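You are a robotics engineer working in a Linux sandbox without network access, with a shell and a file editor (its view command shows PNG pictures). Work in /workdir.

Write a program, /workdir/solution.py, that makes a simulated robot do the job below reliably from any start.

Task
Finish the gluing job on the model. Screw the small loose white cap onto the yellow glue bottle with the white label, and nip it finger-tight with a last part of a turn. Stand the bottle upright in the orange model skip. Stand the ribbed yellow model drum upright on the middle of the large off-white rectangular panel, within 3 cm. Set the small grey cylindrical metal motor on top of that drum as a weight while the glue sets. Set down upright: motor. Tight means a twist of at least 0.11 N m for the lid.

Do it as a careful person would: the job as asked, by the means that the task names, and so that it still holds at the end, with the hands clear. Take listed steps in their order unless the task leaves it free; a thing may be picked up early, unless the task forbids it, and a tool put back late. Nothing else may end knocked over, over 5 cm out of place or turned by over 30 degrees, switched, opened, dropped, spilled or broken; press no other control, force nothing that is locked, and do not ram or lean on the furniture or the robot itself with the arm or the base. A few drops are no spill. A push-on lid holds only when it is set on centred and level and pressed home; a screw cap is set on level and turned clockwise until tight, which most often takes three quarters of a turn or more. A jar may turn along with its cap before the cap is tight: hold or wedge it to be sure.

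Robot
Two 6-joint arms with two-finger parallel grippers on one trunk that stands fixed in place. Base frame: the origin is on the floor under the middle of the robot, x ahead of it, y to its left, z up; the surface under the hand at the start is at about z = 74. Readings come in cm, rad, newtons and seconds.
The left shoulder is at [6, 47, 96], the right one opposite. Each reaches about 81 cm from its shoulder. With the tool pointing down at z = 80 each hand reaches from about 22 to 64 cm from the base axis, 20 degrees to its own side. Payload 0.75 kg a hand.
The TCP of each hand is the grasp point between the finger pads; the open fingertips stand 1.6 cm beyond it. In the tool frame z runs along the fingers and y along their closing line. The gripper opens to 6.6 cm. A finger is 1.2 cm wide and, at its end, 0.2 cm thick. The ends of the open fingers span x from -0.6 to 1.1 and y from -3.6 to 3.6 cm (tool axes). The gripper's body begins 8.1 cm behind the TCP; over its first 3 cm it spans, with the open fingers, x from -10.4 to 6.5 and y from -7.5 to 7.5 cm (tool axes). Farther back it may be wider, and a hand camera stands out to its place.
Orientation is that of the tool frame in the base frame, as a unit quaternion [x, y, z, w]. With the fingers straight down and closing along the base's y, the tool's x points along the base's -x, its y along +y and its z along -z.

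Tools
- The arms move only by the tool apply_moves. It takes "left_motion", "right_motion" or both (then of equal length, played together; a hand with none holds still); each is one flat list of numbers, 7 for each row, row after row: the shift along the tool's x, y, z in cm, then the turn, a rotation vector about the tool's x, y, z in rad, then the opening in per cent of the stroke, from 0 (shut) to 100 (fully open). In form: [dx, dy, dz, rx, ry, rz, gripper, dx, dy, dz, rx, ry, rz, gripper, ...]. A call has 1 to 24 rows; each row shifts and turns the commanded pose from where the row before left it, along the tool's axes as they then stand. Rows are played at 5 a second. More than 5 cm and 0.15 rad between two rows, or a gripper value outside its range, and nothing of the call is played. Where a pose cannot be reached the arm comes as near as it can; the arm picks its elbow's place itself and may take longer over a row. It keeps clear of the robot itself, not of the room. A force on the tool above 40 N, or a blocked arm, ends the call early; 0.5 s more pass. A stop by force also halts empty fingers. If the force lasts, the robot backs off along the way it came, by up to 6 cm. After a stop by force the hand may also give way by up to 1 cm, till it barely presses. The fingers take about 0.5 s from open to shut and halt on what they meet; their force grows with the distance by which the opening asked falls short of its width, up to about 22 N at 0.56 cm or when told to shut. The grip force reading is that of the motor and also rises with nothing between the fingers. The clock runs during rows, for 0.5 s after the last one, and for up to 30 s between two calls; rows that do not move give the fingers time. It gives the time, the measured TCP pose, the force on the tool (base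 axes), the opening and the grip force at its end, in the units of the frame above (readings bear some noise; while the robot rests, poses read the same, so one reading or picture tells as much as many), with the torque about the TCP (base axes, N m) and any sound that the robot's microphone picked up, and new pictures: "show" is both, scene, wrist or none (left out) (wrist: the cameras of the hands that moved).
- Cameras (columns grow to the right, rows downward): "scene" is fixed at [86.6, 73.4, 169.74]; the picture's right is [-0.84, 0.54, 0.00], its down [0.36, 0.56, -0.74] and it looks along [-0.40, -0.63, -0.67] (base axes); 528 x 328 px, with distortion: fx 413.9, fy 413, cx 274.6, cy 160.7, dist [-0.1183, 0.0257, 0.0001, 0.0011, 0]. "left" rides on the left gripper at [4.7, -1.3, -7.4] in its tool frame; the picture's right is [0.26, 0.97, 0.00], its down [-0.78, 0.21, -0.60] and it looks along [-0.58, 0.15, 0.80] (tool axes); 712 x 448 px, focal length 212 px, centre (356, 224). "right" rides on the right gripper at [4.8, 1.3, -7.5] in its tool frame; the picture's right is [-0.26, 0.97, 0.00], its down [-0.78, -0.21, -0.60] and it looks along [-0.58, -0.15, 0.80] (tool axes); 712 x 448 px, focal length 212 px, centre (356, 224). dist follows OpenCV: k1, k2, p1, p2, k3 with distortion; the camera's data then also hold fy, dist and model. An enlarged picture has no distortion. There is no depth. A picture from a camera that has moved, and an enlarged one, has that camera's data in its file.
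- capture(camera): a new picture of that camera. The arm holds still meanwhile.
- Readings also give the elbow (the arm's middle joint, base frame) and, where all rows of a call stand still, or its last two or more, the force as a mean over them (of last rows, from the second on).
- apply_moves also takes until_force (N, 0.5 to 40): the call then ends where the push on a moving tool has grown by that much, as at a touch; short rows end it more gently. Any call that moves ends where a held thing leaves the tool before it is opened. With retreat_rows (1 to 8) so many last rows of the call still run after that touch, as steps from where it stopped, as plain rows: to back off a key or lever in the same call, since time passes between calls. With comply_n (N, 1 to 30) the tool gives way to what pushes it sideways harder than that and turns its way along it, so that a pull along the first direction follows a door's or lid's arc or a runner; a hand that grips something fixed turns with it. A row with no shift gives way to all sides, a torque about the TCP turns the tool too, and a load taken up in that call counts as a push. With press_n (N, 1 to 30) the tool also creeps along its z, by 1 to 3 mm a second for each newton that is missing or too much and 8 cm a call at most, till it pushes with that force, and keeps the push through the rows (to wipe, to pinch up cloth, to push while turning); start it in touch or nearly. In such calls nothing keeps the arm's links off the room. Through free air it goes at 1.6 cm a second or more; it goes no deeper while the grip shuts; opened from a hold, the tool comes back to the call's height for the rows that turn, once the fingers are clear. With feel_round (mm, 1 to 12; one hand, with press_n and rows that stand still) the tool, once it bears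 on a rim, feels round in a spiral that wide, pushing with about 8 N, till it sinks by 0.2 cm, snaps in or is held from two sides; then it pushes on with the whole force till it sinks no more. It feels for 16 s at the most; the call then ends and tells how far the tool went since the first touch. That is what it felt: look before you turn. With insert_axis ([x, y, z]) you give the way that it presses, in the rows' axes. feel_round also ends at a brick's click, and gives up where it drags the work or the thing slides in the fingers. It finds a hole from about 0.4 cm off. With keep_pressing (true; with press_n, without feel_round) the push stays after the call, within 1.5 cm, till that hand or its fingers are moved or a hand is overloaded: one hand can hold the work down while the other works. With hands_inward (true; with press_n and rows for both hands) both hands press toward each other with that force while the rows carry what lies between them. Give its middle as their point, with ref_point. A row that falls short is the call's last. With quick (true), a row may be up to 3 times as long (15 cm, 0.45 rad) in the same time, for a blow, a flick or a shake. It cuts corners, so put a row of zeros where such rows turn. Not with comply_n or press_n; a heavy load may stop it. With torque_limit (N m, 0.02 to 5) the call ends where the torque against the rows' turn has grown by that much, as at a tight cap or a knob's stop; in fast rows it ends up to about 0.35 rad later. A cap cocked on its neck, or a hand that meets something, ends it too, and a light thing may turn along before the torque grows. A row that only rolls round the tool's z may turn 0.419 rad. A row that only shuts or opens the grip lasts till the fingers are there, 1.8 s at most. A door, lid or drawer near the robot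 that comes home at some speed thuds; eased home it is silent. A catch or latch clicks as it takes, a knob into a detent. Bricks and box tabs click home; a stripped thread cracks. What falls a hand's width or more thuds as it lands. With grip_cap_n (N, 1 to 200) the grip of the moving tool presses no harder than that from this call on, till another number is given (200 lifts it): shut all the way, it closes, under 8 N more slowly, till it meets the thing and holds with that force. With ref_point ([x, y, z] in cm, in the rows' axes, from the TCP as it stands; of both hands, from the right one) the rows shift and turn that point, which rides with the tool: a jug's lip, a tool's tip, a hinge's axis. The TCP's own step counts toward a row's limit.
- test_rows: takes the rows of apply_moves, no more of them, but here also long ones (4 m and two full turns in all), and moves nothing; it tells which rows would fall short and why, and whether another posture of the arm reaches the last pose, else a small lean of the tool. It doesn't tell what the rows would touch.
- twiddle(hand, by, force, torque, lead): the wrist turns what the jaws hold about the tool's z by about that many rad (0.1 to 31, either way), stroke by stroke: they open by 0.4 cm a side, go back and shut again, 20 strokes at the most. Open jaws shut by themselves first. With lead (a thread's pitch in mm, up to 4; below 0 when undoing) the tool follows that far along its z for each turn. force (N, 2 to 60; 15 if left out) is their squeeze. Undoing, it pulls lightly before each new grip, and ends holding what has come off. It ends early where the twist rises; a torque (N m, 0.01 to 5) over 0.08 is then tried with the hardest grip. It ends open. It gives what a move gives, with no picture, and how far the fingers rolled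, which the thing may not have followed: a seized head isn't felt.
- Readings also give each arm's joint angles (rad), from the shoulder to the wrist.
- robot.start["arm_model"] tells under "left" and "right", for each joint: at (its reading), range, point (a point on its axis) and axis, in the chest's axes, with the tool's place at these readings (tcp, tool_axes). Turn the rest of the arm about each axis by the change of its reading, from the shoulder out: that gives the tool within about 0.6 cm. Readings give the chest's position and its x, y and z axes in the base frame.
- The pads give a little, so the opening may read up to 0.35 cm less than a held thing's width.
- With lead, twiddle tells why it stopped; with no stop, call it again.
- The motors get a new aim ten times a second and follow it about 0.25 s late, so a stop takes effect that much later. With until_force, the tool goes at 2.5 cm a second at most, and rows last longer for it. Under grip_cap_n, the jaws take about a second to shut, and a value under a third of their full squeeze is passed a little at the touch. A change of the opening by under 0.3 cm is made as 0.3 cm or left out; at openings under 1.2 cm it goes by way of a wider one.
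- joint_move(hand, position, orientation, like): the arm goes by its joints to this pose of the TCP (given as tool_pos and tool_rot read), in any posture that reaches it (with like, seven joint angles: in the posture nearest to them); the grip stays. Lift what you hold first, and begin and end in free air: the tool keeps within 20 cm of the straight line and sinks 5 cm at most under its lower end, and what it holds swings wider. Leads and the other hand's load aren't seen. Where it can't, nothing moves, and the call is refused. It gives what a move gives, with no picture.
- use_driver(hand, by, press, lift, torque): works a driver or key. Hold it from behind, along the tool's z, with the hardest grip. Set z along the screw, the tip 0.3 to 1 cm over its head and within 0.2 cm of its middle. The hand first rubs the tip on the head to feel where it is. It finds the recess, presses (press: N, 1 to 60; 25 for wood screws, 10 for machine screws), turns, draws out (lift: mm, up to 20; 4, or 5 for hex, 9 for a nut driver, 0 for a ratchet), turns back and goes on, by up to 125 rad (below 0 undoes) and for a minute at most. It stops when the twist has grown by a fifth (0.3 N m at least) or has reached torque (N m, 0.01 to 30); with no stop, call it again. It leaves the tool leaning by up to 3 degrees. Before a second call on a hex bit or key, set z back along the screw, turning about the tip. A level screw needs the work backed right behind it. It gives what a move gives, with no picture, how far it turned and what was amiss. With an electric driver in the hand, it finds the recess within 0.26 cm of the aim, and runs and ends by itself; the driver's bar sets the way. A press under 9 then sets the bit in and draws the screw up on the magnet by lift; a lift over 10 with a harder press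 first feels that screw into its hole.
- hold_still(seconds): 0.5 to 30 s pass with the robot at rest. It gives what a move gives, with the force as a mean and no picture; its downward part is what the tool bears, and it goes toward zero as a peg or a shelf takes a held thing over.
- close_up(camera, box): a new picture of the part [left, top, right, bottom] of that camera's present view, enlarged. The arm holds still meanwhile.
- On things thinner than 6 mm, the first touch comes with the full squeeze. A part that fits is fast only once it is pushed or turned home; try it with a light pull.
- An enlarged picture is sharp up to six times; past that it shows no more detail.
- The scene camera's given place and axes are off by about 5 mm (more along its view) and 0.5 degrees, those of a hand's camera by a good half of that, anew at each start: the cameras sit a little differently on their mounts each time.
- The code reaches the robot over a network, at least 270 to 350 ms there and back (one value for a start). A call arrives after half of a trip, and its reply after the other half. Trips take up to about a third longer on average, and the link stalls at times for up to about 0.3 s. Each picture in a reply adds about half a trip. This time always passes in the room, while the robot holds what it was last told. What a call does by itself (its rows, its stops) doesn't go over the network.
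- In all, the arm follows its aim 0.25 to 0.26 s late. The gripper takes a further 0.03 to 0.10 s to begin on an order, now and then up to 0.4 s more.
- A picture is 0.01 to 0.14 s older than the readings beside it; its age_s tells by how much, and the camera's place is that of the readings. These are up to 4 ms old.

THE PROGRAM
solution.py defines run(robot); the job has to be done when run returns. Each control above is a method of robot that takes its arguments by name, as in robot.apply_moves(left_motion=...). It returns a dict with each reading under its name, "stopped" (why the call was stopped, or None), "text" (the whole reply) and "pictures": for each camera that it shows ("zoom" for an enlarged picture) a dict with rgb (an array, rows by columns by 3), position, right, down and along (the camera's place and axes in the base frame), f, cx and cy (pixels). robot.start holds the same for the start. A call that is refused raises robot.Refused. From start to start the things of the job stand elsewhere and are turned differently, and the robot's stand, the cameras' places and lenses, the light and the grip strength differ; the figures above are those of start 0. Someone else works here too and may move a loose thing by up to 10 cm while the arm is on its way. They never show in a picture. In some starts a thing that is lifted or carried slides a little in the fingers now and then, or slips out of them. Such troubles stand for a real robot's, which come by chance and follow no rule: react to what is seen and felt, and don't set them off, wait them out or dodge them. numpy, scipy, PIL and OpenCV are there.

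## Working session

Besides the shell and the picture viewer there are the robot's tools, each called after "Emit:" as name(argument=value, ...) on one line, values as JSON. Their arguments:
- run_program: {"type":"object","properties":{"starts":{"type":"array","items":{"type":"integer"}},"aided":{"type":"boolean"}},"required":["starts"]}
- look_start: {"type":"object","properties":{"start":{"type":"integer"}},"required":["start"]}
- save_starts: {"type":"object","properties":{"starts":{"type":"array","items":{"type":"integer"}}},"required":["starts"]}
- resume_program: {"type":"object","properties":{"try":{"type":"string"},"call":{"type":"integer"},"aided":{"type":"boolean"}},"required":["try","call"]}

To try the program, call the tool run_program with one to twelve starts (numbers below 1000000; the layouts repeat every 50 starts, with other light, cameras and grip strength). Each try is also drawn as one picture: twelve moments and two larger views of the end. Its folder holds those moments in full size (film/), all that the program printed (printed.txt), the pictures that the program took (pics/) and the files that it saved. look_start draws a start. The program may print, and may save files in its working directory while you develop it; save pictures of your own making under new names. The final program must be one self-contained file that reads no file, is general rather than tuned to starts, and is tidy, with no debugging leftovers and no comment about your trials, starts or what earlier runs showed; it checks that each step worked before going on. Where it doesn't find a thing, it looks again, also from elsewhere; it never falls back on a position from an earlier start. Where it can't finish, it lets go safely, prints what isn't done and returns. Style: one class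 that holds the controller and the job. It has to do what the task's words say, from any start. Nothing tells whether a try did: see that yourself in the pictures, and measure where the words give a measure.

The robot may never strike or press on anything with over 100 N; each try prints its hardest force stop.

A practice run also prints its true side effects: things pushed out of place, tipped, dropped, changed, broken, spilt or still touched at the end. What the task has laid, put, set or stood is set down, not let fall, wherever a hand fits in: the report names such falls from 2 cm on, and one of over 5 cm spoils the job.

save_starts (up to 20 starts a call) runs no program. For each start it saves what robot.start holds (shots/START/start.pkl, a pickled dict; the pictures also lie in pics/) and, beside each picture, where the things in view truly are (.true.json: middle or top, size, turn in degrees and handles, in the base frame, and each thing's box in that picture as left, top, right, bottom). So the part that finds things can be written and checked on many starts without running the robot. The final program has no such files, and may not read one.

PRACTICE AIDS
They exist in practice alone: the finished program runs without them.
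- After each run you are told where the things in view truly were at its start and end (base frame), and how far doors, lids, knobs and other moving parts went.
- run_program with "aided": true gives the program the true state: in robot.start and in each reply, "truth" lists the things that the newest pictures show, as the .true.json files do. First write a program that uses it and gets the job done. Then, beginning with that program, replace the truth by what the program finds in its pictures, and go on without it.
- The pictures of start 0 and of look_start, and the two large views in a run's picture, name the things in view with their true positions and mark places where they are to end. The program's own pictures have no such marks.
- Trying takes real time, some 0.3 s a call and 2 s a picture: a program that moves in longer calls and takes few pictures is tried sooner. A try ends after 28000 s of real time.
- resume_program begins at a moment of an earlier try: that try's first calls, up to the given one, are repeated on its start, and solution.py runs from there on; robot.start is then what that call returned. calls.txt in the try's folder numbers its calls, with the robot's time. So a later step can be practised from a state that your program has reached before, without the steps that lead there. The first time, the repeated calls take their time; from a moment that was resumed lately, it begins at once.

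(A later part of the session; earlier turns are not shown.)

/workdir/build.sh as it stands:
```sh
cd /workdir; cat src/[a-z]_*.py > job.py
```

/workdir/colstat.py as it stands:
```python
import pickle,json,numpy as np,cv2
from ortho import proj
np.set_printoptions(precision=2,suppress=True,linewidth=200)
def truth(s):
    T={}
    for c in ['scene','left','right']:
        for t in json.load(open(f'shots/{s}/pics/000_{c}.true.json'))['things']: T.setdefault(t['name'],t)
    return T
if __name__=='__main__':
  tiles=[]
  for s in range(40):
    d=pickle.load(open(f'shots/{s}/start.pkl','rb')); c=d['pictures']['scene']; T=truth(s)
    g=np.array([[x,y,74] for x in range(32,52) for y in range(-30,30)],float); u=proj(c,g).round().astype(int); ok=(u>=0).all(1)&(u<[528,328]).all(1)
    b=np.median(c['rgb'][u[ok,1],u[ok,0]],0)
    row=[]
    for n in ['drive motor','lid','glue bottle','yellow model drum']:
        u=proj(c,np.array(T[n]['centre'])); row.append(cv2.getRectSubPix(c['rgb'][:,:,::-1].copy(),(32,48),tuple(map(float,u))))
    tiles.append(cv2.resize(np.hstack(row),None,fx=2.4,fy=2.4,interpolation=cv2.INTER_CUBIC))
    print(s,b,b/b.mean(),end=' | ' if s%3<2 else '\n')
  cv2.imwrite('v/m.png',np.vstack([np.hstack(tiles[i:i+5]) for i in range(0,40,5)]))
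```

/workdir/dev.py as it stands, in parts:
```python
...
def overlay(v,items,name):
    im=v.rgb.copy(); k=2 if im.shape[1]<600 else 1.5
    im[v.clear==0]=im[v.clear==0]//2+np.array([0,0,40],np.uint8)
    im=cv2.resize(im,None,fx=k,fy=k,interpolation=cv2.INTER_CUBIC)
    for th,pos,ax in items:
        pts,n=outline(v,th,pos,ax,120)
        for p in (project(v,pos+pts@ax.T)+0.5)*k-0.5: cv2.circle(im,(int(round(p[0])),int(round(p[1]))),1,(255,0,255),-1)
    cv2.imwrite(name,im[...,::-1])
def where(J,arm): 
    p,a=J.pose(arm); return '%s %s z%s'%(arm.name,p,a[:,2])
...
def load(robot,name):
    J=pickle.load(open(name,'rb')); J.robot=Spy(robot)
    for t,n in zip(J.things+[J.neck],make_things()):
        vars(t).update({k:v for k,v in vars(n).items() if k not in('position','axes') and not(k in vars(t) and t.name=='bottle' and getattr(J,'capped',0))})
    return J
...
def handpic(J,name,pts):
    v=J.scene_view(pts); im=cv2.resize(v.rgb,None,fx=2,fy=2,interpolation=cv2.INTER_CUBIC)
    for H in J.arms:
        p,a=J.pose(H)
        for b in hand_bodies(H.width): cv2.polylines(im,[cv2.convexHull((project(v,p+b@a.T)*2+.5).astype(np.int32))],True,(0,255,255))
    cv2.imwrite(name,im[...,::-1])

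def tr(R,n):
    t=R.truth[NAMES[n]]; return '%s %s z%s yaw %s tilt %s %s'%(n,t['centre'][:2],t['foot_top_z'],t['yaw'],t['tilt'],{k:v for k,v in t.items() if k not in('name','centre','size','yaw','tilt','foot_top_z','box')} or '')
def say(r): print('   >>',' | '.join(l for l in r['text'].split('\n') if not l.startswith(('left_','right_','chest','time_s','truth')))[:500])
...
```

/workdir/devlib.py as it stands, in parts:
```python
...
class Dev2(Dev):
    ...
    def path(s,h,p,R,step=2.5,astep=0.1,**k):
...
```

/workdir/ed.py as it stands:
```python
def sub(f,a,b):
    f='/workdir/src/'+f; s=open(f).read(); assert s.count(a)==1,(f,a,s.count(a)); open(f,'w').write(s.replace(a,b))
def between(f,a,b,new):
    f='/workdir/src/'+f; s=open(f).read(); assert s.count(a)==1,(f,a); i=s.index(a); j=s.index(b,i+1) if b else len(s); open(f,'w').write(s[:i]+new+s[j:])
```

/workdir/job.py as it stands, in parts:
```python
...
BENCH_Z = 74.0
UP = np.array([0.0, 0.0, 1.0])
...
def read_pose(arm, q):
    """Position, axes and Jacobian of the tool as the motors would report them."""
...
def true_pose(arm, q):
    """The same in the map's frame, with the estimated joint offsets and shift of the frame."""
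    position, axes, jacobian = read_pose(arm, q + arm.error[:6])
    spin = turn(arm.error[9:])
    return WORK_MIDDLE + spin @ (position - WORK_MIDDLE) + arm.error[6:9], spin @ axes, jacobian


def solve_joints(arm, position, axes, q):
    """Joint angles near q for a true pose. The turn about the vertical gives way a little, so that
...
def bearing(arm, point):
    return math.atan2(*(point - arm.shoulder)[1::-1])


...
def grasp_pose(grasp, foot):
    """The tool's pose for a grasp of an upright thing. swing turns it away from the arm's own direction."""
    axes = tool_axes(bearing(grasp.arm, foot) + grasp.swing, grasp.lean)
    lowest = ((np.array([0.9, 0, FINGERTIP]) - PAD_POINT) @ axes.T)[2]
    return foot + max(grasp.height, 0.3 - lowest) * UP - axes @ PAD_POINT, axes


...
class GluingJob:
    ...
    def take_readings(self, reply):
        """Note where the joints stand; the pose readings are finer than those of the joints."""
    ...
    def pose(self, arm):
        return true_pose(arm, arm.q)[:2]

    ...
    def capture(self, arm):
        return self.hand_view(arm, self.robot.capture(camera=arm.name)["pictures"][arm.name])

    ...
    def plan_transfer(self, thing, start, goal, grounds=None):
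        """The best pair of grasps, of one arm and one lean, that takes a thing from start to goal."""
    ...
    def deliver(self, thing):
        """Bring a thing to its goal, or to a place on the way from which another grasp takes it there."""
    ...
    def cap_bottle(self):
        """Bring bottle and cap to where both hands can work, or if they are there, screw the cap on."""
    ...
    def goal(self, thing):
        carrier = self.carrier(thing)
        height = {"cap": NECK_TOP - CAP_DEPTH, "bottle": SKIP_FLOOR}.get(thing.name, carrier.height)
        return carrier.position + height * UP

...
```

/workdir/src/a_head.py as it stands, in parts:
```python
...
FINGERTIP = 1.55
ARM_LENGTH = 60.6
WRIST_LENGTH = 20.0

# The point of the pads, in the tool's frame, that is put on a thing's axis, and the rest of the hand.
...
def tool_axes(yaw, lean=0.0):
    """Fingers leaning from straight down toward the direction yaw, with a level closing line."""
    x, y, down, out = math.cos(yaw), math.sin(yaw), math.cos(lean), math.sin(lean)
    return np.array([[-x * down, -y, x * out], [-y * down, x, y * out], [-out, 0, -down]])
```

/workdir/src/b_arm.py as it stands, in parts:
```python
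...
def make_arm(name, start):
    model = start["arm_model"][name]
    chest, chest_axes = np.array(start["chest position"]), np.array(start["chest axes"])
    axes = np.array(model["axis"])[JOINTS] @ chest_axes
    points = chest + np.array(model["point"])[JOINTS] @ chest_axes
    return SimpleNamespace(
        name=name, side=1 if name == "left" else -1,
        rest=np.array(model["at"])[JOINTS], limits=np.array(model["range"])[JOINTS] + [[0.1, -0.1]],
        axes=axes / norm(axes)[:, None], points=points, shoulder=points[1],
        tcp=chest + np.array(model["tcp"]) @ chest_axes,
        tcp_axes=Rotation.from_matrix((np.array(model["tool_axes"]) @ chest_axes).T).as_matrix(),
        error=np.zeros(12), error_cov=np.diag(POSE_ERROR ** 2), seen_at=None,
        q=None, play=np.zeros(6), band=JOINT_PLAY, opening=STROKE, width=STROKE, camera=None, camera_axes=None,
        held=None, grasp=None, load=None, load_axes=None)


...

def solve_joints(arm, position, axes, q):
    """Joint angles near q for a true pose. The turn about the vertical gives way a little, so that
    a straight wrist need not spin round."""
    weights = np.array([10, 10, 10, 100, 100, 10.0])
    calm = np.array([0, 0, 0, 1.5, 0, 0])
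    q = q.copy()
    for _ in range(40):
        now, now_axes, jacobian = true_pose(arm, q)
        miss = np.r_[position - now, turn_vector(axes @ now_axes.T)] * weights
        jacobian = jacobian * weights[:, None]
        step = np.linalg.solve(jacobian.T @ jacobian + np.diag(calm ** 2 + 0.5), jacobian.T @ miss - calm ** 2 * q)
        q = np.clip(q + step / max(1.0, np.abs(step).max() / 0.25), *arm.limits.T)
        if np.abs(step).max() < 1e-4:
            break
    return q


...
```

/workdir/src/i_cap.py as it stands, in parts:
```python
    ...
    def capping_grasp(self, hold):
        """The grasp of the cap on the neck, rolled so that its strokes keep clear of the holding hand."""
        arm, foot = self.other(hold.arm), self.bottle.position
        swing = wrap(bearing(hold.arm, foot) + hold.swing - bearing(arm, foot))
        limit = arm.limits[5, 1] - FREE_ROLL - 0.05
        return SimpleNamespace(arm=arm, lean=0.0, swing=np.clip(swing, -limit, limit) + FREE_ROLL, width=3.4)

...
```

```bash
cd /workdir && cat > solution.py <<'E'
import sys; sys.path.insert(0,'/workdir')
from dev import *
def run(robot):
    r=robot.start
    print(r['text'])
    J=load(robot,'/workdir/runs/024_start5/J062.pkl'); R=J.robot
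    J.take_readings(r)
    print(where(J,J.left)); print(J.left.error, J.left.width)
    handpic(J,'hand.png',J.bottle.position+np.array([[-14,-14,0],[14,14,14],[-14,14,0],[14,-14,14]]))
    v=J.capture(J.left); overlay(v,[(J.bottle,J.bottle.position,np.eye(3))],'left.png')
    print(tr(R,'bottle'))
E
```

```text
(no output)
```

Emit:
resume_program(try="024_start5", call=62, aided=true)

```text
start 5: the program ran to its end; ended at 117 s after 2 calls; force stops 0; side effects: glue yellow is still touched; picture: runs/025_start5/film.png
truly, at the start (base frame, cm): glue bottle middle [47.2, -13.7, 78.9], turned 155.0 degrees; model skip middle [58.0, -24.5, 76.3], turned 0.0 degrees; yellow model drum middle [44.1, -27.5, 77.1], turned -90.0 degrees; spare floor panel middle [41.5, 17.3, 74.4], turned 81.0 degrees; drive motor middle [32.8, -4.2, 76.8], turned -74.0 degrees; lid middle [49.0, -3.0, 74.8], turned -90.0 degrees; stray screw middle [53.2, -30.7, 74.2], turned -106.0 degrees; stray screw middle [51.4, 29.3, 74.2], turned -111.0 degrees; paint brush middle [66.4, 4.1, 74.5], turned 5.0 degrees; paint stirrer middle [69.1, 8.4, 74.4], turned -10.0 degrees; model timber middle [63.5, -38.8, 74.7], turned -85.0 degrees; model timber middle [66.0, -32.5, 74.7], turned -104.0 degrees; yellow duster middle [67.3, -9.4, 74.0], its own corners [[57.3, 1.0, 74.1], [56.7, -18.8, 74.1], [76.6, -19.4, 74.2], [77.2, 0.3, 74.1]], 100% lying open; spare wheel middle [57.0, -49.5, 75.1], turned -90.0 degrees; cup of nuts middle [70.5, -23.5, 77.0], turned -90.0 degrees
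truly, at the end (base frame, cm): glue bottle middle [47.4, -13.9, 78.9], turned 152.0 degrees; model skip middle [58.0, -24.5, 76.3], turned 0.0 degrees; yellow model drum middle [44.1, -27.5, 77.1], turned -90.0 degrees; spare floor panel middle [41.5, 17.3, 74.4], turned 81.0 degrees; drive motor middle [32.8, -4.2, 76.8], turned -74.0 degrees; lid middle [36.2, -21.5, 74.8], turned -95.0 degrees; stray screw middle [53.2, -30.7, 74.2], turned -106.0 degrees; yellow duster middle [67.3, -9.4, 74.0], its own corners [[57.3, 1.0, 74.1], [56.7, -18.8, 74.1], [76.6, -19.4, 74.2], [77.2, 0.3, 74.1]], 100% lying open; cup of nuts middle [70.5, -23.5, 77.0], turned -90.0 degrees; model timber middle [66.0, -32.5, 74.7], turned -104.0 degrees; paint brush middle [66.4, 4.1, 74.5], turned 5.0 degrees; model timber middle [63.5, -38.8, 74.7], turned -85.0 degrees; stray screw middle [54.1, -43.1, 74.2], turned 20.0 degrees; paint stirrer middle [69.1, 8.4, 74.4], turned -10.0 degrees; model timber middle [65.0, -41.0, 74.7], turned -86.0 degrees; orange battery middle [81.0, -16.0, 75.0], turned -96.0 degrees
truly, parts that move: near cab door turns from 0 (shut) to 80 (open) degrees: 0 at the start, 0 to 0 on the way, 0 at the end
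time_s: 116.3
left_tool_pos: [45.08, -14.91, 83.5]
left_tool_rot: [0.417, 0.627, -0.279, 0.595]
left_contact_force: [-1.1, 0.9, -2.0]
left_mean force: [1.3, -2.17, -5.07]
left_wrist_torque: [-0.31, -0.18, -0.01]
left_grip_width: 1.54
left_grip_force: 26.8
left_joint angles: [1.0, 1.103, 0.0, 1.114, -0.051, -0.51, -0.108]
left_elbow: [21.91, 22.19, 104.19]
right_tool_pos: [23.37, -39.93, 100.03]
right_tool_rot: [-0.183, 0.983, -0.001, -0.013]
right_contact_force: [4.9, 2.5, 0.2]
right_mean force: [4.08, 1.86, -0.54]
right_wrist_torque: [0.06, -0.1, 0.05]
right_grip_width: 4.54
right_grip_force: 0.0
right_joint angles: [0.382, -0.539, 0.0, 2.272, 0.003, 1.436, 0.012]
right_elbow: [-3.59, -50.81, 124.8]
left joints allow a turn about the tool's z of: [2.967, -3.142]
chest position: [0.01, -0.0, 95.99]
chest axes: [[1.0, 0.0, 0.0001], [0.0, 1.0, 0.0], [-0.0001, 0.0, 1.0]]
left [ 47.25 -13.79  83.55] z[ 0.56 -0.82 -0.15]
[-0.02  0.   -0.01  0.06  0.02  0.08  0.09 -0.12  0.11 -0.    0.01  0.  ] 1.54
bottle [47.4, -13.9] z[74.0, 83.9] yaw 152.0 tilt 1
```

```bash
cd /workdir && cat > solution.py <<'E'
import sys; sys.path.insert(0,'/workdir')
from dev import *
def run(robot):
    J=load(robot,'/workdir/runs/024_start5/J048.pkl'); R=J.robot
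    f0=GluingJob.follow
    def follow(self,arm,path,**k):
        q0=arm.q.copy(); r=f0(self,arm,path,**k)
        if arm.name=='left':
            print(R.n,'goal',true_pose(arm,path[-1])[0],'got',self.pose(arm)[0],'dq',(arm.q-path[-1])*100,'q',arm.q,'play',arm.play*100,'F',self.reading['left_contact_force'],self.reading['left_wrist_torque'],r); say(self.reading)
        return r
    GluingJob.follow=follow
    try: J.cap_bottle()
    except Setback as e: print(e)
    handpic(J,'hand.png',J.bottle.position+np.array([[-14,-14,0],[14,14,14],[-14,14,0],[14,-14,14]]))
E
```

```text
(no output)
```

Emit:
resume_program(try="024_start5", call=48)

```text
start 5: the program ran to its end; ended at 215 s after 71 calls; force stops 0; side effects: none; picture: runs/026_start5/film.png
truly, at the start (base frame, cm): glue bottle middle [47.2, -13.7, 78.9], turned 155.0 degrees; model skip middle [58.0, -24.5, 76.3], turned 0.0 degrees; yellow model drum middle [44.1, -27.5, 77.1], turned -90.0 degrees; spare floor panel middle [41.5, 17.3, 74.4], turned 81.0 degrees; drive motor middle [32.8, -4.2, 76.8], turned -74.0 degrees; lid middle [49.0, -3.0, 74.8], turned -90.0 degrees; stray screw middle [53.2, -30.7, 74.2], turned -106.0 degrees; stray screw middle [51.4, 29.3, 74.2], turned -111.0 degrees; paint brush middle [66.4, 4.1, 74.5], turned 5.0 degrees; paint stirrer middle [69.1, 8.4, 74.4], turned -10.0 degrees; model timber middle [63.5, -38.8, 74.7], turned -85.0 degrees; model timber middle [66.0, -32.5, 74.7], turned -104.0 degrees; yellow duster middle [67.3, -9.4, 74.0], its own corners [[57.3, 1.0, 74.1], [56.7, -18.8, 74.1], [76.6, -19.4, 74.2], [77.2, 0.3, 74.1]], 100% lying open; spare wheel middle [57.0, -49.5, 75.1], turned -90.0 degrees; cup of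 nuts middle [70.5, -23.5, 77.0], turned -90.0 degrees
truly, at the end (base frame, cm): glue bottle middle [47.6, -13.2, 78.9], turned 156.0 degrees; model skip middle [58.0, -24.5, 76.3], turned 0.0 degrees; yellow model drum middle [44.1, -27.5, 77.1], turned -90.0 degrees; spare floor panel middle [41.5, 17.3, 74.4], turned 81.0 degrees; drive motor middle [32.8, -4.2, 76.8], turned -74.0 degrees; lid middle [47.6, -13.2, 83.3], turned -65.0 degrees; near cab door middle [27.5, -79.5, 89.9], turned to 0.0 degrees (shut 0.0, open 80.0); spare wheel middle [57.0, -49.5, 75.1], turned -90.0 degrees
truly, parts that move: near cab door turns from 0 (shut) to 80 (open) degrees: 0 at the start, 0 to 0 on the way, 0 at the end
 F [-9.7, 16.7, 8.8] [0.4, 0.23, 0.01] None
   >> left joints allow a turn about the tool's z of: [2.967, -3.142]
8 goal [ 46.91 -13.23  81.25] got [ 46.92 -13.2   81.38] dq [-0.02 -0.15  0.29  0.08 -0.77 -0.06] q [ 1.    1.12  1.13 -0.05 -0.51 -0.1 ] play [-0.15  2.   -0.56 -0.21 -0.4   0.15] F [-7.5, 13.0, 8.7] [0.38, 0.18, -0.07] None
   >> left joints allow a turn about the tool's z of: [2.967, -3.142]
10 goal [ 47.08 -13.44  81.84] got [ 46.93 -13.48  81.75] dq [ 0.1  -0.14  0.25 -0.73  0.43  0.95] q [ 1.    1.12  1.12 -0.05 -0.5  -0.09] play [-0.2   2.   -0.56 -0.21 -0.4   0.15] F [-11.1, 15.8, 8.1] [-0.09, -0.05, 0.08] None
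   >> left joints allow a turn about the tool's z of: [2.967, -3.142]
11 goal [ 47.08 -13.44  81.84] got [ 47.04 -13.47  81.8 ] dq [ 0.08 -0.02 -0.06  0.08  0.38  0.03] q [ 1.    1.12  1.12 -0.05 -0.5  -0.1 ] play [-0.2   2.   -0.56  0.11 -0.4  -0.16] F [-8.3, 11.7, 7.6] [0.11, 0.12, 0.03] None
   >> left joints allow a turn about the tool's z of: [2.967, -3.142]
12 goal [ 47.08 -13.44  81.84] got [ 47.17 -13.46  81.82] dq [ 0.06  0.37 -0.51  1.14 -0.18 -1.25] q [ 1.    1.13  1.11 -0.03 -0.51 -0.11] play [-0.2   1.63 -0.01 -0.24 -0.4   0.36] F [-8.8, 13.2, 6.8] [-0.13, -0.03, 0.04] None
   >> left joints allow a turn about the tool's z of: [2.967, -3.142]
13 goal [ 47.08 -13.44  81.84] got [ 46.94 -13.41  81.5 ] dq [-0.07  0.35  0.3  -1.56 -0.24  1.57] q [ 1.    1.13  1.12 -0.06 -0.51 -0.08] play [-0.13 -2.11  0.56 -0.24  0.47  0.36] F [9.8, -17.4, -13.0] [-0.29, -0.18, 0.04] None
   >> left joints allow a turn about the tool's z of: [2.967, -3.142]
      call 36 apply_moves STOP stopped in row 3 (right hand): it sank and bears again, or is held from two sides; the commanded pose is now the measured one []
      call 58 apply_moves STOP stopped in row 12 (right hand): the torque grew by the amount asked; the commanded pose is now the measured one []
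69 goal [ 47.3  -13.09  88.6 ] got [ 47.44 -12.71  86.72] dq [-0.46  2.24 -0.08  0.26  1.47 -0.32] q [ 0.99  0.98  1.2  -0.04 -0.39 -0.1 ] play [ 0.66 -4.35  0.64 -0.02 -1.   -0.04] F [11.2, -17.4, -11.8] [-0.32, -0.16, 0.0] None
   >> left joints allow a turn about the tool's z of: [2.967, -3.142]
70 goal [ 24.  40. 100.] got [ 23.7   39.99 100.19] dq [-0.07 -1.77  0.48  0.68  0.46  0.65] q [ 0.4  -0.57  2.29 -0.06  1.4  -0.07] play [-0.2  -2.11  0.56 -0.24  0.47  0.36] F [9.7, -4.3, 1.5] [-0.23, -0.27, 0.01] None
   >> left joints allow a turn about the tool's z of: [2.967, -2.967]
```

```bash
cd /workdir && grep -v "joints allow" runs/026_start5/printed.txt | cut -c1-260 | head -20; sed -n 48,66p runs/024_start5/calls.txt
```

```text
3 goal [44.29 -9.34 89.25] got [44.22 -9.16 87.43] dq [ 0.02  3.77 -2.53 -0.47  2.62 -0.49] q [ 1.01  0.93  0.81 -0.07  0.82 -0.08] play [ 0.2  2.  -0.8 -0.3 -0.4 -0.2] F [-13.6, 21.8, 1.2] [0.28, 0.27, 0.05] None
5 goal [ 47.04 -13.32  87.3 ] got [ 47.05 -13.25  87.01] dq [ 0.02  0.46  0.18  0.77 -0.62 -0.53] q [ 1.    0.99  1.19 -0.03 -0.42 -0.11] play [-0.2  2.   0.8  0.3 -0.4 -0.2] F [1.7, -4.1, 4.2] [0.27, 0.24, 0.04] None
6 goal [ 47.04 -13.32  83.3 ] got [ 47.06 -13.48  83.45] dq [ 0.07  0.24 -0.81 -0.29  0.16  0.16] q [ 1.    1.08  1.14 -0.05 -0.47 -0.1 ] play [-0.2   2.   -0.56 -0.21 -0.4   0.15] F [-9.7, 16.7, 8.8] [0.4, 0.23, 0.01] None
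8 goal [ 46.91 -13.23  81.25] got [ 46.92 -13.2   81.38] dq [-0.02 -0.15  0.29  0.08 -0.77 -0.06] q [ 1.    1.12  1.13 -0.05 -0.51 -0.1 ] play [-0.15  2.   -0.56 -0.21 -0.4   0.15] F [-7.5, 13.0, 8.7] [0.38, 0.18, -0.07] None
10 goal [ 47.08 -13.44  81.84] got [ 46.93 -13.48  81.75] dq [ 0.1  -0.14  0.25 -0.73  0.43  0.95] q [ 1.    1.12  1.12 -0.05 -0.5  -0.09] play [-0.2   2.   -0.56 -0.21 -0.4   0.15] F [-11.1, 15.8, 8.1] [-0.09, -0.05, 0.08] None
11 goal [ 47.08 -13.44  81.84] got [ 47.04 -13.47  81.8 ] dq [ 0.08 -0.02 -0.06  0.08  0.38  0.03] q [ 1.    1.12  1.12 -0.05 -0.5  -0.1 ] play [-0.2   2.   -0.56  0.11 -0.4  -0.16] F [-8.3, 11.7, 7.6] [0.11, 0.12, 0.03] None
12 goal [ 47.08 -13.44  81.84] got [ 47.17 -13.46  81.82] dq [ 0.06  0.37 -0.51  1.14 -0.18 -1.25] q [ 1.    1.13  1.11 -0.03 -0.51 -0.11] play [-0.2   1.63 -0.01 -0.24 -0.4   0.36] F [-8.8, 13.2, 6.8] [-0.13, -0.03, 0.04] None
13 goal [ 47.08 -13.44  81.84] got [ 46.94 -13.41  81.5 ] dq [-0.07  0.35  0.3  -1.56 -0.24  1.57] q [ 1.    1.13  1.12 -0.06 -0.51 -0.08] play [-0.13 -2.11  0.56 -0.24  0.47  0.36] F [9.8, -17.4, -13.0] [-0.29, -0.18, 0.04] None
      call 36 apply_moves STOP stopped in row 3 (right hand): it sank and bears again, or is held from two sides; the commanded pose is now the measured one []
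      call 58 apply_moves STOP stopped in row 12 (right hand): the torque grew by the amount asked; the commanded pose is now the measured one []
69 goal [ 47.3  -13.09  88.6 ] got [ 47.44 -12.71  86.72] dq [-0.46  2.24 -0.08  0.26  1.47 -0.32] q [ 0.99  0.98  1.2  -0.04 -0.39 -0.1 ] play [ 0.66 -4.35  0.64 -0.02 -1.   -0.04] F [11.2, -17.4, -11.8] [-0.32, -0.16, 0.0] None
70 goal [ 24.  40. 100.] got [ 23.7   39.99 100.19] dq [-0.07 -1.77  0.48  0.68  0.46  0.65] q [ 0.4  -0.57  2.29 -0.06  1.4  -0.07] play [-0.2  -2.11  0.56 -0.24  0.47  0.36] F [9.7, -4.3, 1.5] [-0.23, -0.27, 0.01] None
48 90.6 s capture
49 92.4 s apply_moves
50 95.4 s apply_moves
51 99.9 s apply_moves
52 100.2 s capture
53 104.5 s apply_moves
54 106.3 s apply_moves
55 106.6 s capture
56 108.5 s apply_moves
57 108.9 s capture
58 110.6 s apply_moves
59 111.9 s apply_moves
60 113.2 s apply_moves
61 114.4 s apply_moves
62 116.3 s apply_moves
63 117.5 s apply_moves
64 118.8 s apply_moves
65 120.9 s apply_moves
66 125.9 s apply_moves
```

```bash
cd /workdir && python3 -c "
import pickle,numpy as np
s=pickle.load(open('shots/5/start.pkl','rb'))
m=s['arm_model']['left']
for k in m: print(k,np.round(m[k],3).tolist())
"; cat offl.py t13.py
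```

```text
at [0.961, 0.553, 0.0, 1.006, 0.0, 1.597, 0.958]
range [[-3.054, 3.054], [-1.815, 1.222], [0.0, 0.0], [0.035, 3.107], [-3.054, 3.054], [-1.833, 2.199], [-3.054, 3.054]]
point [[6.0, 47.0, -4.8], [6.0, 47.0, 0.0], [6.0, 47.0, 0.0], [17.93, 29.93, 22.4], [29.39, 13.54, 22.65], [35.11, 5.35, 22.77], [35.03, 5.47, 12.3]]
axis [[0.0, 0.0, -1.0], [0.82, 0.573, 0.0], [0.0, 0.0, 0.0], [0.82, 0.573, 0.0], [-0.573, 0.82, -0.012], [0.82, 0.573, -0.0], [0.008, -0.011, 1.0]]
from dev import *
import colstat
def world(s):
    class R: start=pickle.load(open('shots/%d/start.pkl'%s,'rb'))
    J=GluingJob(R); T=colstat.truth(s)
    for t in J.things:
        x=T[NAMES[t.name]]; t.position=on_bench(x['centre']); t.axes=turn([0,0,np.radians(x['yaw'])*(not t.round)])
    g=on_bench(np.dstack(np.mgrid[32:56:2,-30:42:2]).reshape(-1,2))
    J.spots=g; 
    h=height_maps([b for t in J.things for b in bodies_of(t)])[0]
    J.spots=g[(ndimage.distance_transform_edt(h<=BENCH_Z)*MAP_CELL>3.5)[cells_of(g)]]
    return J
def d(m): return '-' if m is None else '%s lean%d c%.1f'%(m.take.arm.name[0],np.degrees(m.take.lean),m.cost)
from offl import *
for s in range(int(sys.argv[1]),int(sys.argv[2])):
    try: J=world(s)
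    except KeyError as e: print(s,'missing',e); continue
    t=time.time(); p=J.plan_capping()
    if p.cost==math.inf: print(s,'NO PLAN',J.bottle.position,J.cap.position); continue
    print(s,'%.1fs'%(time.time()-t),'cost %.1f'%p.cost,J.bottle.position[:2],'->',p.site[:2],p.hold.arm.name[0],'sw%d c%.1f'%(np.degrees(p.hold.swing),p.hold.cost),d(p.bottle_move),'| cap',J.cap.position[:2],'->',p.spot[:2],'sw%d c%.1f'%(np.degrees(p.take.swing),p.take.cost),d(p.cap_move))Traceback (most recent call last):
  File "<string>", line 5, in <module>
    for k in m: print(k,np.round(m[k],3).tolist())
                        ~~~~~~~~^^^^^^^^
    return _wrapfunc(a, 'round', decimals=decimals, out=out)
    return _wrapit(obj, method, *args, **kwds)
    result = getattr(arr, method)(*args, **kwds)
numpy._core._exceptions._UFuncOutputCastingError: Cannot cast ufunc 'multiply' output from dtype('float64') to dtype('bool') with casting rule 'same_kind'
```

```bash
cd /workdir && grep -v "^  File\|Traceback" runs/024_start2/log.txt | grep -n "" | sed -n '/call 14[0-9]/,/call 16[0-9]/p' | cut -c1-220 | head -50; ls runs/024_start2/*.pkl
```

```text
106:  look 28 call 142 right [ 53.1  -19.5   82.38] shift [ 0.01 -0.02 -0.02] 0.0deg
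107:    load bottle [-0.11  0.06  7.47] d [-0.67  0.02  0.53] tilt [ 3.11 -5.77] z 74.91 true [74.4, 84.2] 1 score 0.74 w 3.81
108:      truth 143 glue bottle [52.8, -19.4, 79.3] > [52.7, -19.5, 79.4] tilt 6
109:      truth 143 lid [52.7, -19.4, 83.7] > [53.1, -19.3, 83.8] tilt 6
110:      truth 146 glue bottle [52.8, -19.6, 79.4] > [52.3, -19.9, 79.3] tilt 0
111:      truth 146 lid [53.2, -19.4, 83.8] > [52.3, -19.9, 83.7] tilt 0
112:  look 29 call 148 right [ 53.63 -19.34  91.11] shift [0.   0.09 0.18] 0.2deg
113:    seen bottle [ 52.38 -20.18  74.4 ] d [-0.63 -0.48] true [52.3, -19.9, 79.3]
114:saved J148.pkl at call 148
115:== deliver drum call 148 t 294.9
116:== transfer drum   panel call 148 t 294.9
117:   drum l l10 c0.9 [ 27. -10.]>[29. 17.]
118:== pick_up drum  call 149 t 299.9
119:  look 30 call 151 left [50.9   5.79 96.  ] REG FAILED
120:!! pick_up @151: the drum is not where it was
121:    try: r=f(self,*a,**k)
122:           ~^^^^^^^^^^^^^
123:    self.reach_for(thing, grasp)
124:    ~~~~~~~~~~~~~~^^^^^^^^^^^^^^
125:    self.watch(arm, thing)
126:    ~~~~~~~~~~^^^^^^^^^^^^
127:    try: m=w0(self,arm,*needed)
128:           ~~^^^^^^^^^^^^^^^^^^
129:    raise Setback(f"the {thing.name} is not where it was")
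130:job.Setback: the drum is not where it was
131:Setback: the drum is not where it was
132:saved J151.pkl at call 151
133:== clear_hands  call 151 t 301.0
134:saved J152.pkl at call 152
135:== take_stock  call 152 t 306.1
136:  look 31 call 160 left [ 26.86   8.9  100.76] shift [-0.13  0.1   0.04] 0.2deg
runs/024_start2/J022.pkl
runs/024_start2/J046.pkl
runs/024_start2/J125.pkl
runs/024_start2/J148.pkl
runs/024_start2/J151.pkl
runs/024_start2/J152.pkl
runs/024_start2/J172.pkl
runs/024_start2/J198.pkl
runs/024_start2/J208.pkl
runs/024_start2/J224.pkl
runs/024_start2/J244.pkl
runs/024_start2/J255.pkl
runs/024_start2/J267.pkl
runs/024_start2/J287.pkl
runs/024_start2/J308.pkl
runs/024_start2/J309.pkl
runs/024_start2/last151.pkl
runs/024_start2/last208.pkl
runs/024_start2/last255.pkl
```

```bash
cd /workdir && cat > t14.py <<'E'
from dev import *
J=pickle.load(open('runs/024_start2/J148.pkl','rb'))
arm=J.left
p=J.plan_transfer(J.drum,J.drum.position,J.goal(J.drum))
g=p.take; print(g.arm.name,g.lean,g.swing,g.cost)
position,axes=grasp_pose(g,J.drum.position); position=position+5.5*UP
print(position,axes, arm.q, arm.rest)
seed = np.r_[-bearing(arm, position), arm.rest[1:3], 0, arm.rest[4], 0]
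for level in BENCH_Z+np.array([8,12,16,20,25,30]):
    e=np.r_[position[:2],max(position[2],level)]
    q=solve_joints(arm,e,axes,seed); print(level,q,true_pose(arm,q)[0])
E
python3 t14.py
```

```text
left 0.17453292519943295 0.0 0.4213693781964184
[ 26.61 -10.37  84.61] [[-0.33  0.94  0.06]
 [ 0.93  0.34 -0.16]
 [-0.17  0.   -0.98]] [ 0.73  0.39  1.71 -0.54 -0.    0.56] [0.95 0.5  1.1  0.   1.56 0.95]
82.0 [1.22 0.9  0.87 0.04 1.17 0.06] [ 26.61 -10.37  84.61]
86.0 [1.22 0.89 0.85 0.04 1.21 0.06] [ 26.61 -10.37  86.  ]
90.0 [1.22 0.86 0.75 0.04 1.32 0.06] [ 26.61 -10.37  90.  ]
94.0 [1.22 0.87 0.61 0.04 1.46 0.05] [ 26.61 -10.37  94.  ]
99.0 [1.22 0.92 0.38 0.04 1.67 0.05] [26.32 -9.5  97.76]
104.0 [1.22 0.95 0.13 0.04 1.85 0.05] [ 25.88  -8.29 102.92]
```

```bash
cd /workdir && cat > solution.py <<'E'
import sys; sys.path.insert(0,'/workdir')
from dev import *
def run(robot):
    J=load(robot,'/workdir/runs/024_start2/J148.pkl'); R=J.robot
    f0=GluingJob.follow
    def follow(self,arm,path,**k):
        q0=arm.q.copy(); r=f0(self,arm,path,**k)
        print(R.n,arm.name,len(path),'from',q0,'goal',true_pose(arm,path[-1])[0],'got',self.pose(arm)[0],'dq',(arm.q-path[-1])*100,'q',arm.q,'play',arm.play*100,r); say(self.reading)
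        return r
    GluingJob.follow=follow
    GluingJob.watch=lambda *a: 1/0
    try: J.deliver(J.drum)
    except Exception as e: print(e)
E
```

```text
(no output)
```

Emit:
resume_program(try="024_start2", call=148)

```text
start 2: the program ran to its end; ended at 301 s after 2 calls; force stops 0; side effects: none; picture: runs/027_start2/film.png
truly, at the start (base frame, cm): glue bottle middle [42.5, -12.6, 78.9], turned 86.0 degrees; model skip middle [53.0, -19.5, 76.3], turned 0.0 degrees; yellow model drum middle [26.7, -9.9, 77.1], turned -1.0 degrees; spare floor panel middle [29.2, 17.5, 74.4], turned -56.0 degrees; drive motor middle [25.5, 0.5, 76.8], turned -162.0 degrees; lid middle [44.0, 2.0, 74.8], turned -90.0 degrees; stray screw middle [48.0, 15.5, 74.2], turned -35.0 degrees; stray screw middle [48.2, -25.7, 74.2], turned -106.0 degrees; paint brush middle [61.4, 9.1, 74.5], turned 5.0 degrees; model timber middle [58.5, -33.8, 74.7], turned -85.0 degrees; model timber middle [61.0, -27.5, 74.7], turned -104.0 degrees; yellow duster middle [62.3, -4.4, 74.0], its own corners [[52.3, 6.0, 74.1], [51.7, -13.8, 74.1], [71.6, -14.4, 74.2], [72.2, 5.3, 74.1]], 100% lying open; paint stirrer middle [64.1, 13.4, 74.4], turned -10.0 degrees; cup of nuts middle [65.5, -18.5, 77.0], turned -90.0 degrees; spare wheel middle [52.0, -44.5, 75.1], turned -90.0 degrees; model timber middle [60.0, -36.0, 74.7], turned -86.0 degrees
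truly, at the end (base frame, cm): glue bottle middle [52.3, -19.9, 79.3], turned 75.0 degrees; model skip middle [53.0, -19.5, 76.3], turned 0.0 degrees; yellow model drum middle [26.7, -9.9, 77.1], turned -1.0 degrees; spare floor panel middle [29.2, 17.5, 74.4], turned -56.0 degrees; drive motor middle [25.5, 0.5, 76.8], turned -162.0 degrees; paint brush middle [61.4, 9.1, 74.5], turned 5.0 degrees; paint stirrer middle [64.1, 13.4, 74.4], turned -10.0 degrees; yellow duster middle [62.3, -4.4, 74.0], its own corners [[52.3, 6.0, 74.1], [51.7, -13.8, 74.1], [71.6, -14.4, 74.2], [72.2, 5.3, 74.1]], 100% lying open; lid middle [52.3, -19.9, 83.7], turned -125.0 degrees; paint pot middle [74.5, 14.0, 76.3], turned -90.0 degrees; mixing cup middle [72.0, 23.0, 77.0], turned -90.0 degrees; cup of nuts middle [65.5, -18.5, 77.0], turned -90.0 degrees; tail light board middle [77.5, -3.0, 74.7], turned -90.0 degrees; near cab door middle [22.5, -74.5, 89.9], turned to 0.0 degrees (shut 0.0, open 80.0); orange battery middle [76.0, -11.0, 75.0], turned -96.0 degrees; sanding block middle [68.0, 31.5, 75.3], turned -2.0 degrees
truly, parts that move: near cab door turns from 0 (shut) to 80 (open) degrees: 0 at the start, 0 to 0 on the way, 0 at the end; far cab door turns from 0 (shut) to 80 (open) degrees: 0 at the start, 0 to 0 on the way, 0 at the end; truck front wheels turns from 0 (shut) to 360 (open) degrees: -0 at the start, -0 to -0 on the way, -0 at the end
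1 right 16 from [ 0.51  0.84  0.75  0.06  1.62 -0.03] goal [ 24. -40. 100.] got [ 24.14 -40.15 100.68] dq [-1.16 -2.66 -0.59  0.14 -0.2  -1.22] q [ 0.35 -0.58  2.27  0.06  1.4  -0.04] play [-0.24 -2.68  0.7  -0.47 -0.54  0.1 ] None
   >> right joints allow a turn about the tool's z of: [2.967, -2.967]
2 left 13 from [ 0.73  0.39  1.71 -0.54 -0.    0.56] goal [ 26.61 -10.37  84.61] got [50.83  5.69 96.04] dq [ -48.4   -50.97   83.58  -57.7  -117.11   50.38] q [ 0.73  0.39  1.7  -0.54  0.    0.56] play [ 0.2   2.   -0.68  0.3   0.4   0.1 ] None
   >> left hand out of reach, approached as far as the arm can: row 1 (row 1: the arm can't take that pose from this posture; short by 0.8 cm and 0.035 rad) | left joints allow a turn about the tool's z of: [6.109, -6.109]
division by zero
```

```bash
cd /workdir && sed -n 112,128p runs/024_start2/calls.txt; grep -n "tighten\|== \|saved" runs/024_start2/log.txt | head -20; cat > solution.py <<'E'
import sys; sys.path.insert(0,'/workdir')
from dev import *
def run(robot):
    say(robot.start); print(robot.start['stopped'], [k for k in robot.start])
    J=load(robot,'/workdir/runs/024_start2/J125.pkl'); R=J.robot
    arm=J.left; print(arm.q,arm.play)
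    for position,lean in (([44,0,92.],1.37),([30,30,100.],0),([44,0,92.],1.37)):
        position=np.array(position)
        seed = np.r_[-bearing(arm, position), arm.rest[1:3], 0, arm.rest[4], 0]
        q=solve_joints(arm,position,tool_axes(bearing(arm,position)+0.3,lean),seed)
        p,a,_=read_pose(arm,q)
        r=R.joint_move(hand='left',position=p.tolist(),orientation=Rotation.from_matrix(a).as_quat().tolist(),like=np.insert(q,2,0).tolist())
        say(r); J.take_readings(r); print(r['time_s'],q,(arm.q-q)*100,p,r['left_tool_pos'])
E
```

```text
112 235.6 s apply_moves
113 236.9 s apply_moves
114 240.7 s apply_moves
115 241.7 s apply_moves
116 243.1 s hold_still
117 244.3 s apply_moves
118 245.6 s apply_moves
119 247.4 s apply_moves
120 253.2 s apply_moves
121 254.4 s apply_moves
122 255.7 s apply_moves
123 256.9 s apply_moves
124 259.2 s apply_moves
125 261.6 s apply_moves
126 262.7 s apply_moves
127 266.1 s apply_moves
128 266.5 s capture
1:saved J022.pkl at call 22
2:== cap_bottle  call 22 t 34.4
3:== transfer cap   call 22 t 34.4
5:== pick_up cap  call 22 t 34.4
13:== carry   call 33 t 69.9
23:== set_down   call 39 t 79.7
29:saved J046.pkl at call 46
30:== cap_bottle  call 46 t 89.0
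31:== hold_bottle  call 48 t 94.7
36:== pick_up cap  call 57 t 110.8
44:== carry   bottle call 67 t 124.0
52:== set_cap_on  call 71 t 131.1
74:== tighten  call 91 t 198.8
82:saved J125.pkl at call 125
83:== deliver bottle call 125 t 261.6
84:== transfer bottle   skip call 125 t 261.6
86:== pick_up bottle  call 126 t 262.7
93:== carry   skip call 135 t 276.6
103:== set_down   call 139 t 282.1
114:saved J148.pkl at call 148
```

Emit:
resume_program(try="024_start2", call=125)

```text
start 2: the program crashed; ended at 265 s after 2 calls; force stops 0; side effects: none; picture: runs/028_start2/film.png
truly, at the start (base frame, cm): glue bottle middle [42.5, -12.6, 78.9], turned 86.0 degrees; model skip middle [53.0, -19.5, 76.3], turned 0.0 degrees; yellow model drum middle [26.7, -9.9, 77.1], turned -1.0 degrees; spare floor panel middle [29.2, 17.5, 74.4], turned -56.0 degrees; drive motor middle [25.5, 0.5, 76.8], turned -162.0 degrees; lid middle [44.0, 2.0, 74.8], turned -90.0 degrees; stray screw middle [48.0, 15.5, 74.2], turned -35.0 degrees; stray screw middle [48.2, -25.7, 74.2], turned -106.0 degrees; paint brush middle [61.4, 9.1, 74.5], turned 5.0 degrees; model timber middle [58.5, -33.8, 74.7], turned -85.0 degrees; model timber middle [61.0, -27.5, 74.7], turned -104.0 degrees; yellow duster middle [62.3, -4.4, 74.0], its own corners [[52.3, 6.0, 74.1], [51.7, -13.8, 74.1], [71.6, -14.4, 74.2], [72.2, 5.3, 74.1]], 100% lying open; paint stirrer middle [64.1, 13.4, 74.4], turned -10.0 degrees; cup of nuts middle [65.5, -18.5, 77.0], turned -90.0 degrees; spare wheel middle [52.0, -44.5, 75.1], turned -90.0 degrees; model timber middle [60.0, -36.0, 74.7], turned -86.0 degrees
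truly, at the end (base frame, cm): glue bottle middle [43.1, -12.5, 78.9], turned 92.0 degrees; model skip middle [53.0, -19.5, 76.3], turned 0.0 degrees; yellow model drum middle [26.7, -9.9, 77.1], turned -1.0 degrees; spare floor panel middle [29.2, 17.5, 74.4], turned -56.0 degrees; drive motor middle [25.5, 0.5, 76.8], turned -162.0 degrees; lid middle [43.1, -12.5, 83.3], turned -109.0 degrees; yellow duster middle [62.3, -4.4, 74.0], its own corners [[52.3, 6.0, 74.1], [51.7, -13.8, 74.1], [71.6, -14.4, 74.2], [72.2, 5.3, 74.1]], 100% lying open; paint brush middle [61.4, 9.1, 74.5], turned 5.0 degrees; paint stirrer middle [64.1, 13.4, 74.4], turned -10.0 degrees; stray screw middle [48.2, -25.7, 74.2], turned -106.0 degrees; cup of nuts middle [65.5, -18.5, 77.0], turned -90.0 degrees; near cab door middle [22.5, -74.5, 89.9], turned to 0.0 degrees (shut 0.0, open 80.0); paint pot middle [74.5, 14.0, 76.3], turned -90.0 degrees; model timber middle [61.0, -27.5, 74.7], turned -104.0 degrees; tail light board middle [77.5, -3.0, 74.7], turned -90.0 degrees; orange battery middle [76.0, -11.0, 75.0], turned -96.0 degrees
truly, parts that move: near cab door turns from 0 (shut) to 80 (open) degrees: 0 at the start, 0 to 0 on the way, 0 at the end; far cab door turns from 0 (shut) to 80 (open) degrees: 0 at the start, 0 to 0 on the way, 0 at the end; truck front wheels turns from 0 (shut) to 360 (open) degrees: -0 at the start, -0 to -0 on the way, -0 at the end
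   >> left hand out of reach, approached as far as the arm can: row 7 (row 7: the arm can't take that pose from this posture; short by 0.6 cm and 0.017 rad) | left joints allow a turn about the tool's z of: [6.109, -3.491]
None ['stopped', 'text', 'time_s', 'left_tool_pos', 'left_tool_rot', 'left_contact_force', 'left_wrist_torque', 'left_grip_width', 'left_grip_force', 'left_joint angles', 'left_elbow', 'left hand out of reach, approached as far as the arm can', 'right_tool_pos', 'right_tool_rot', 'right_contact_force', 'right_wrist_torque', 'right_grip_width', 'right_grip_force', 'right_joint angles', 'right_elbow', "left joints allow a turn about the tool's z of", 'chest position', 'chest axes', 'pictures', 'arm_model']
[ 0.73  0.41  1.7  -0.5  -0.02  0.52] [-0.   -0.02  0.01  0.    0.   -0.  ]
   >> 
264.2 [ 1.06  0.58  1.8  -2.24  0.75  2.62] [-0.45  0.29 -0.14  0.89 -1.47 -0.66] [43.96  1.6  91.14] [44.08, 1.73, 90.72]
Traceback (most recent call last):
  File "solution.py", line 12, in run
    r=R.joint_move(hand='left',position=p.tolist(),orientation=Rotation.from_matrix(a).as_quat().tolist(),like=np.insert(q,2,0).tolist())
  File "/workdir/dev.py", line 21, in g
    r=f(**k); s.n+=1; s.keep(r); s.last=r
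Refused: it found no way there; nothing moved
```

```bash
cd /workdir && cat runs/024_start6/printed.txt | cut -c1-1200; ls runs/024_start6/*.pkl | tr '\n' ' '; ls runs/024_start6/pics | tr '\n' ' ' | cut -c1-1500
```

```text
bottle r l10 c0.5 [47. -5.]>[36. -2.] | cap r l20 c1.8 [49.  2.]>[ 38. -18.] | set_cap_on@126 | tighten@161 | bottle r l10 c0.5 [36. -2.]>[ 58. -19.] | drum l l20 c1.5 [ 32. -11.]>[35. 16.] | !! pick_up @195: the drum has been moved | !! take_stock @230: not found: skip, bottle | !! take_stock @264: not found: skip, bottle | !! take_stock @298: not found: skip, bottle | !! take_stock @332: not found: skip, bottle | !! take_stock @366: not found: skip, bottle | !! take_stock @400: not found: skip, bottle | !! take_stock @434: not found: skip, bottle | !! take_stock @468: not found: skip, bottle | !! take_stock @502: not found: skip, bottle | !! take_stock @536: not found: skip, bottle | !! take_stock @570: not found: skip, bottle
open: ['stand the bottle on the skip', 'stand the drum on the panel', 'stand the motor on the drum']
runs/024_start6/J022.pkl runs/024_start6/J046.pkl runs/024_start6/J069.pkl runs/024_start6/J169.pkl runs/024_start6/J192.pkl runs/024_start6/J195.pkl runs/024_start6/J196.pkl runs/024_start6/J230.pkl runs/024_start6/J264.pkl runs/024_start6/J298.pkl runs/024_start6/J332.pkl runs/024_start6/J366.pkl runs/024_start6/J400.pkl runs/024_start6/J434.pkl runs/024_start6/J468.pkl runs/024_start6/J502.pkl runs/024_start6/J536.pkl runs/024_start6/last195.pkl runs/024_start6/last230.pkl runs/024_start6/last264.pkl runs/024_start6/last298.pkl runs/024_start6/last332.pkl runs/024_start6/last366.pkl runs/024_start6/last400.pkl runs/024_start6/last434.pkl runs/024_start6/last468.pkl runs/024_start6/last502.pkl runs/024_start6/last536.pkl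 runs/024_start6/last570.pkl 000_left.json 000_left.png 000_right.json 000_right.png 000_scene.json 000_scene.png 005_left.json 005_left.png 008_left.json 008_left.png 010_left.json 010_left.png 014_right.json 014_right.png 017_right.json 017_right.png 019_right.json 019_right.png 022_zoom.json 022_zoom.png 023_zoom.json 023_zoom.png 024_zoom.json 024_zoom.png 025_zoom.json 025_zoom.png 026_zoom.json 026_zoom.png 027_zoom.json 027_zoom.png 030_right.json 030_right.png 033_right.json 033_right.png 042_right.json 042_right.png 044_right.json 044_right.png 047_right.json 047_right.png 049_right.json 049_right.png 057_right.json 057_right.png 061_right.json 061_right.png 063_right.json 063_right.png 068_right.json 068_right.png 071_right.json 071_right.png 073_right.json 073_right.png 076_right.json 076_right.png 078_right.json 078_right.png 085_right.json 085_right.png 090_left.json 090_left.png 094_left.json 094_left.png 096_left.json 096_left.png 102_right.json 102_right.png 104_right.json 104_right.png 109_right.json 109_right.png 111_right.json 111_right.png 114_right.json 114_right.png 116_right.json 116_right.png 119_right.json 119_right.png 124_right.json 124_right.png 127_right.json 127_right.png 132_right.json 132_right.png 135_right.json 135_right.png 138_right.json 138_right.png 142_right.json 142_right.png 147_right.json 147_right.png 150_right.json 150_right.png 201_right.json 201_right.png 205_right.json 205_right.png 209_right.json 209_right.png 211_right.json 211_right.png 213_right.json 213
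```

```bash
cd /workdir && python3 - <<'E'
from ed import *
sub('a_head.py','''ARM_LENGTH = 60.6
''','''ARM_LENGTH = 60.6
ELBOW_OFFSET = 0.196
''')
sub('b_arm.py','[[0.1, -0.1]]','[[0.04, -0.04]]')
sub('i_cap.py','FREE_ROLL - 0.05','FREE_ROLL - 0.11')
sub('b_arm.py','''def solve_joints(''','''def posture(arm, position, axes):
    """Rough joint angles for a true pose, with the elbow up and the forearm twisted as little as may be."""
    wrist = position - WRIST_LENGTH * axes[:, 2] - arm.shoulder - arm.error[6:9]
    length, heading = math.hypot(*wrist), math.atan2(wrist[1], wrist[0])
    rise, fold = math.asin(wrist[2] / length), math.acos(min(1.0, length / ARM_LENGTH))
    down, aside, along = axes[:, 2] @ tool_axes(heading, math.pi / 2 + rise - fold)
    return np.array([heading * arm.axes[0, 2], math.pi / 2 - ELBOW_OFFSET - rise - fold, 2 * fold + ELBOW_OFFSET,
                     math.atan(aside * arm.side / (down + math.copysign(0.03, down))), math.atan2(down, along), 0.0])


def solve_joints(''')
E
sh build.sh; cat > t14.py <<'E'
from dev import *
J=pickle.load(open('runs/024_start2/J148.pkl','rb'))
for arm in J.arms:
  arm.error[:]=0
  print(arm.axes.round(2))
  for q in ([0.5,0.5,1.2,0.3,1.2,0.2],[0.9,1.1,1.1,-0.4,-0.5,0],[0.2,-0.5,2.2,0,1.5,0]):
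    q=np.array(q); p,a,_=true_pose(arm,q); print(q,posture(arm,p,a))
E
python3 t14.py
```

```text
[[ 0.    0.   -1.  ]
 [ 0.81  0.58  0.  ]
 [ 0.81  0.58  0.  ]
 [-0.58  0.81  0.03]
 [ 0.81  0.58 -0.  ]
 [ 0.01 -0.01  1.  ]]
[0.5 0.5 1.2 0.3 1.2 0.2] [ 0.5   0.49  1.2  -0.29  1.19  0.  ]
[ 0.9  1.1  1.1 -0.4 -0.5  0. ] [ 0.9   1.09  1.1   0.38 -0.46  0.  ]
[ 0.2 -0.5  2.2  0.   1.5  0. ] [ 0.2  -0.52  2.2  -0.    1.52  0.  ]
[[ 0.    0.    1.  ]
 [-0.65  0.76  0.  ]
 [-0.65  0.76  0.  ]
 [ 0.76  0.65 -0.04]
 [-0.65  0.76  0.  ]
 [-0.01 -0.01 -1.  ]]
[0.5 0.5 1.2 0.3 1.2 0.2] [ 0.5   0.49  1.2  -0.29  1.19  0.  ]
[ 0.9  1.1  1.1 -0.4 -0.5  0. ] [ 0.9   1.09  1.1   0.38 -0.46  0.  ]
[ 0.2 -0.5  2.2  0.   1.5  0. ] [ 0.2  -0.52  2.2   0.    1.52  0.  ]
```

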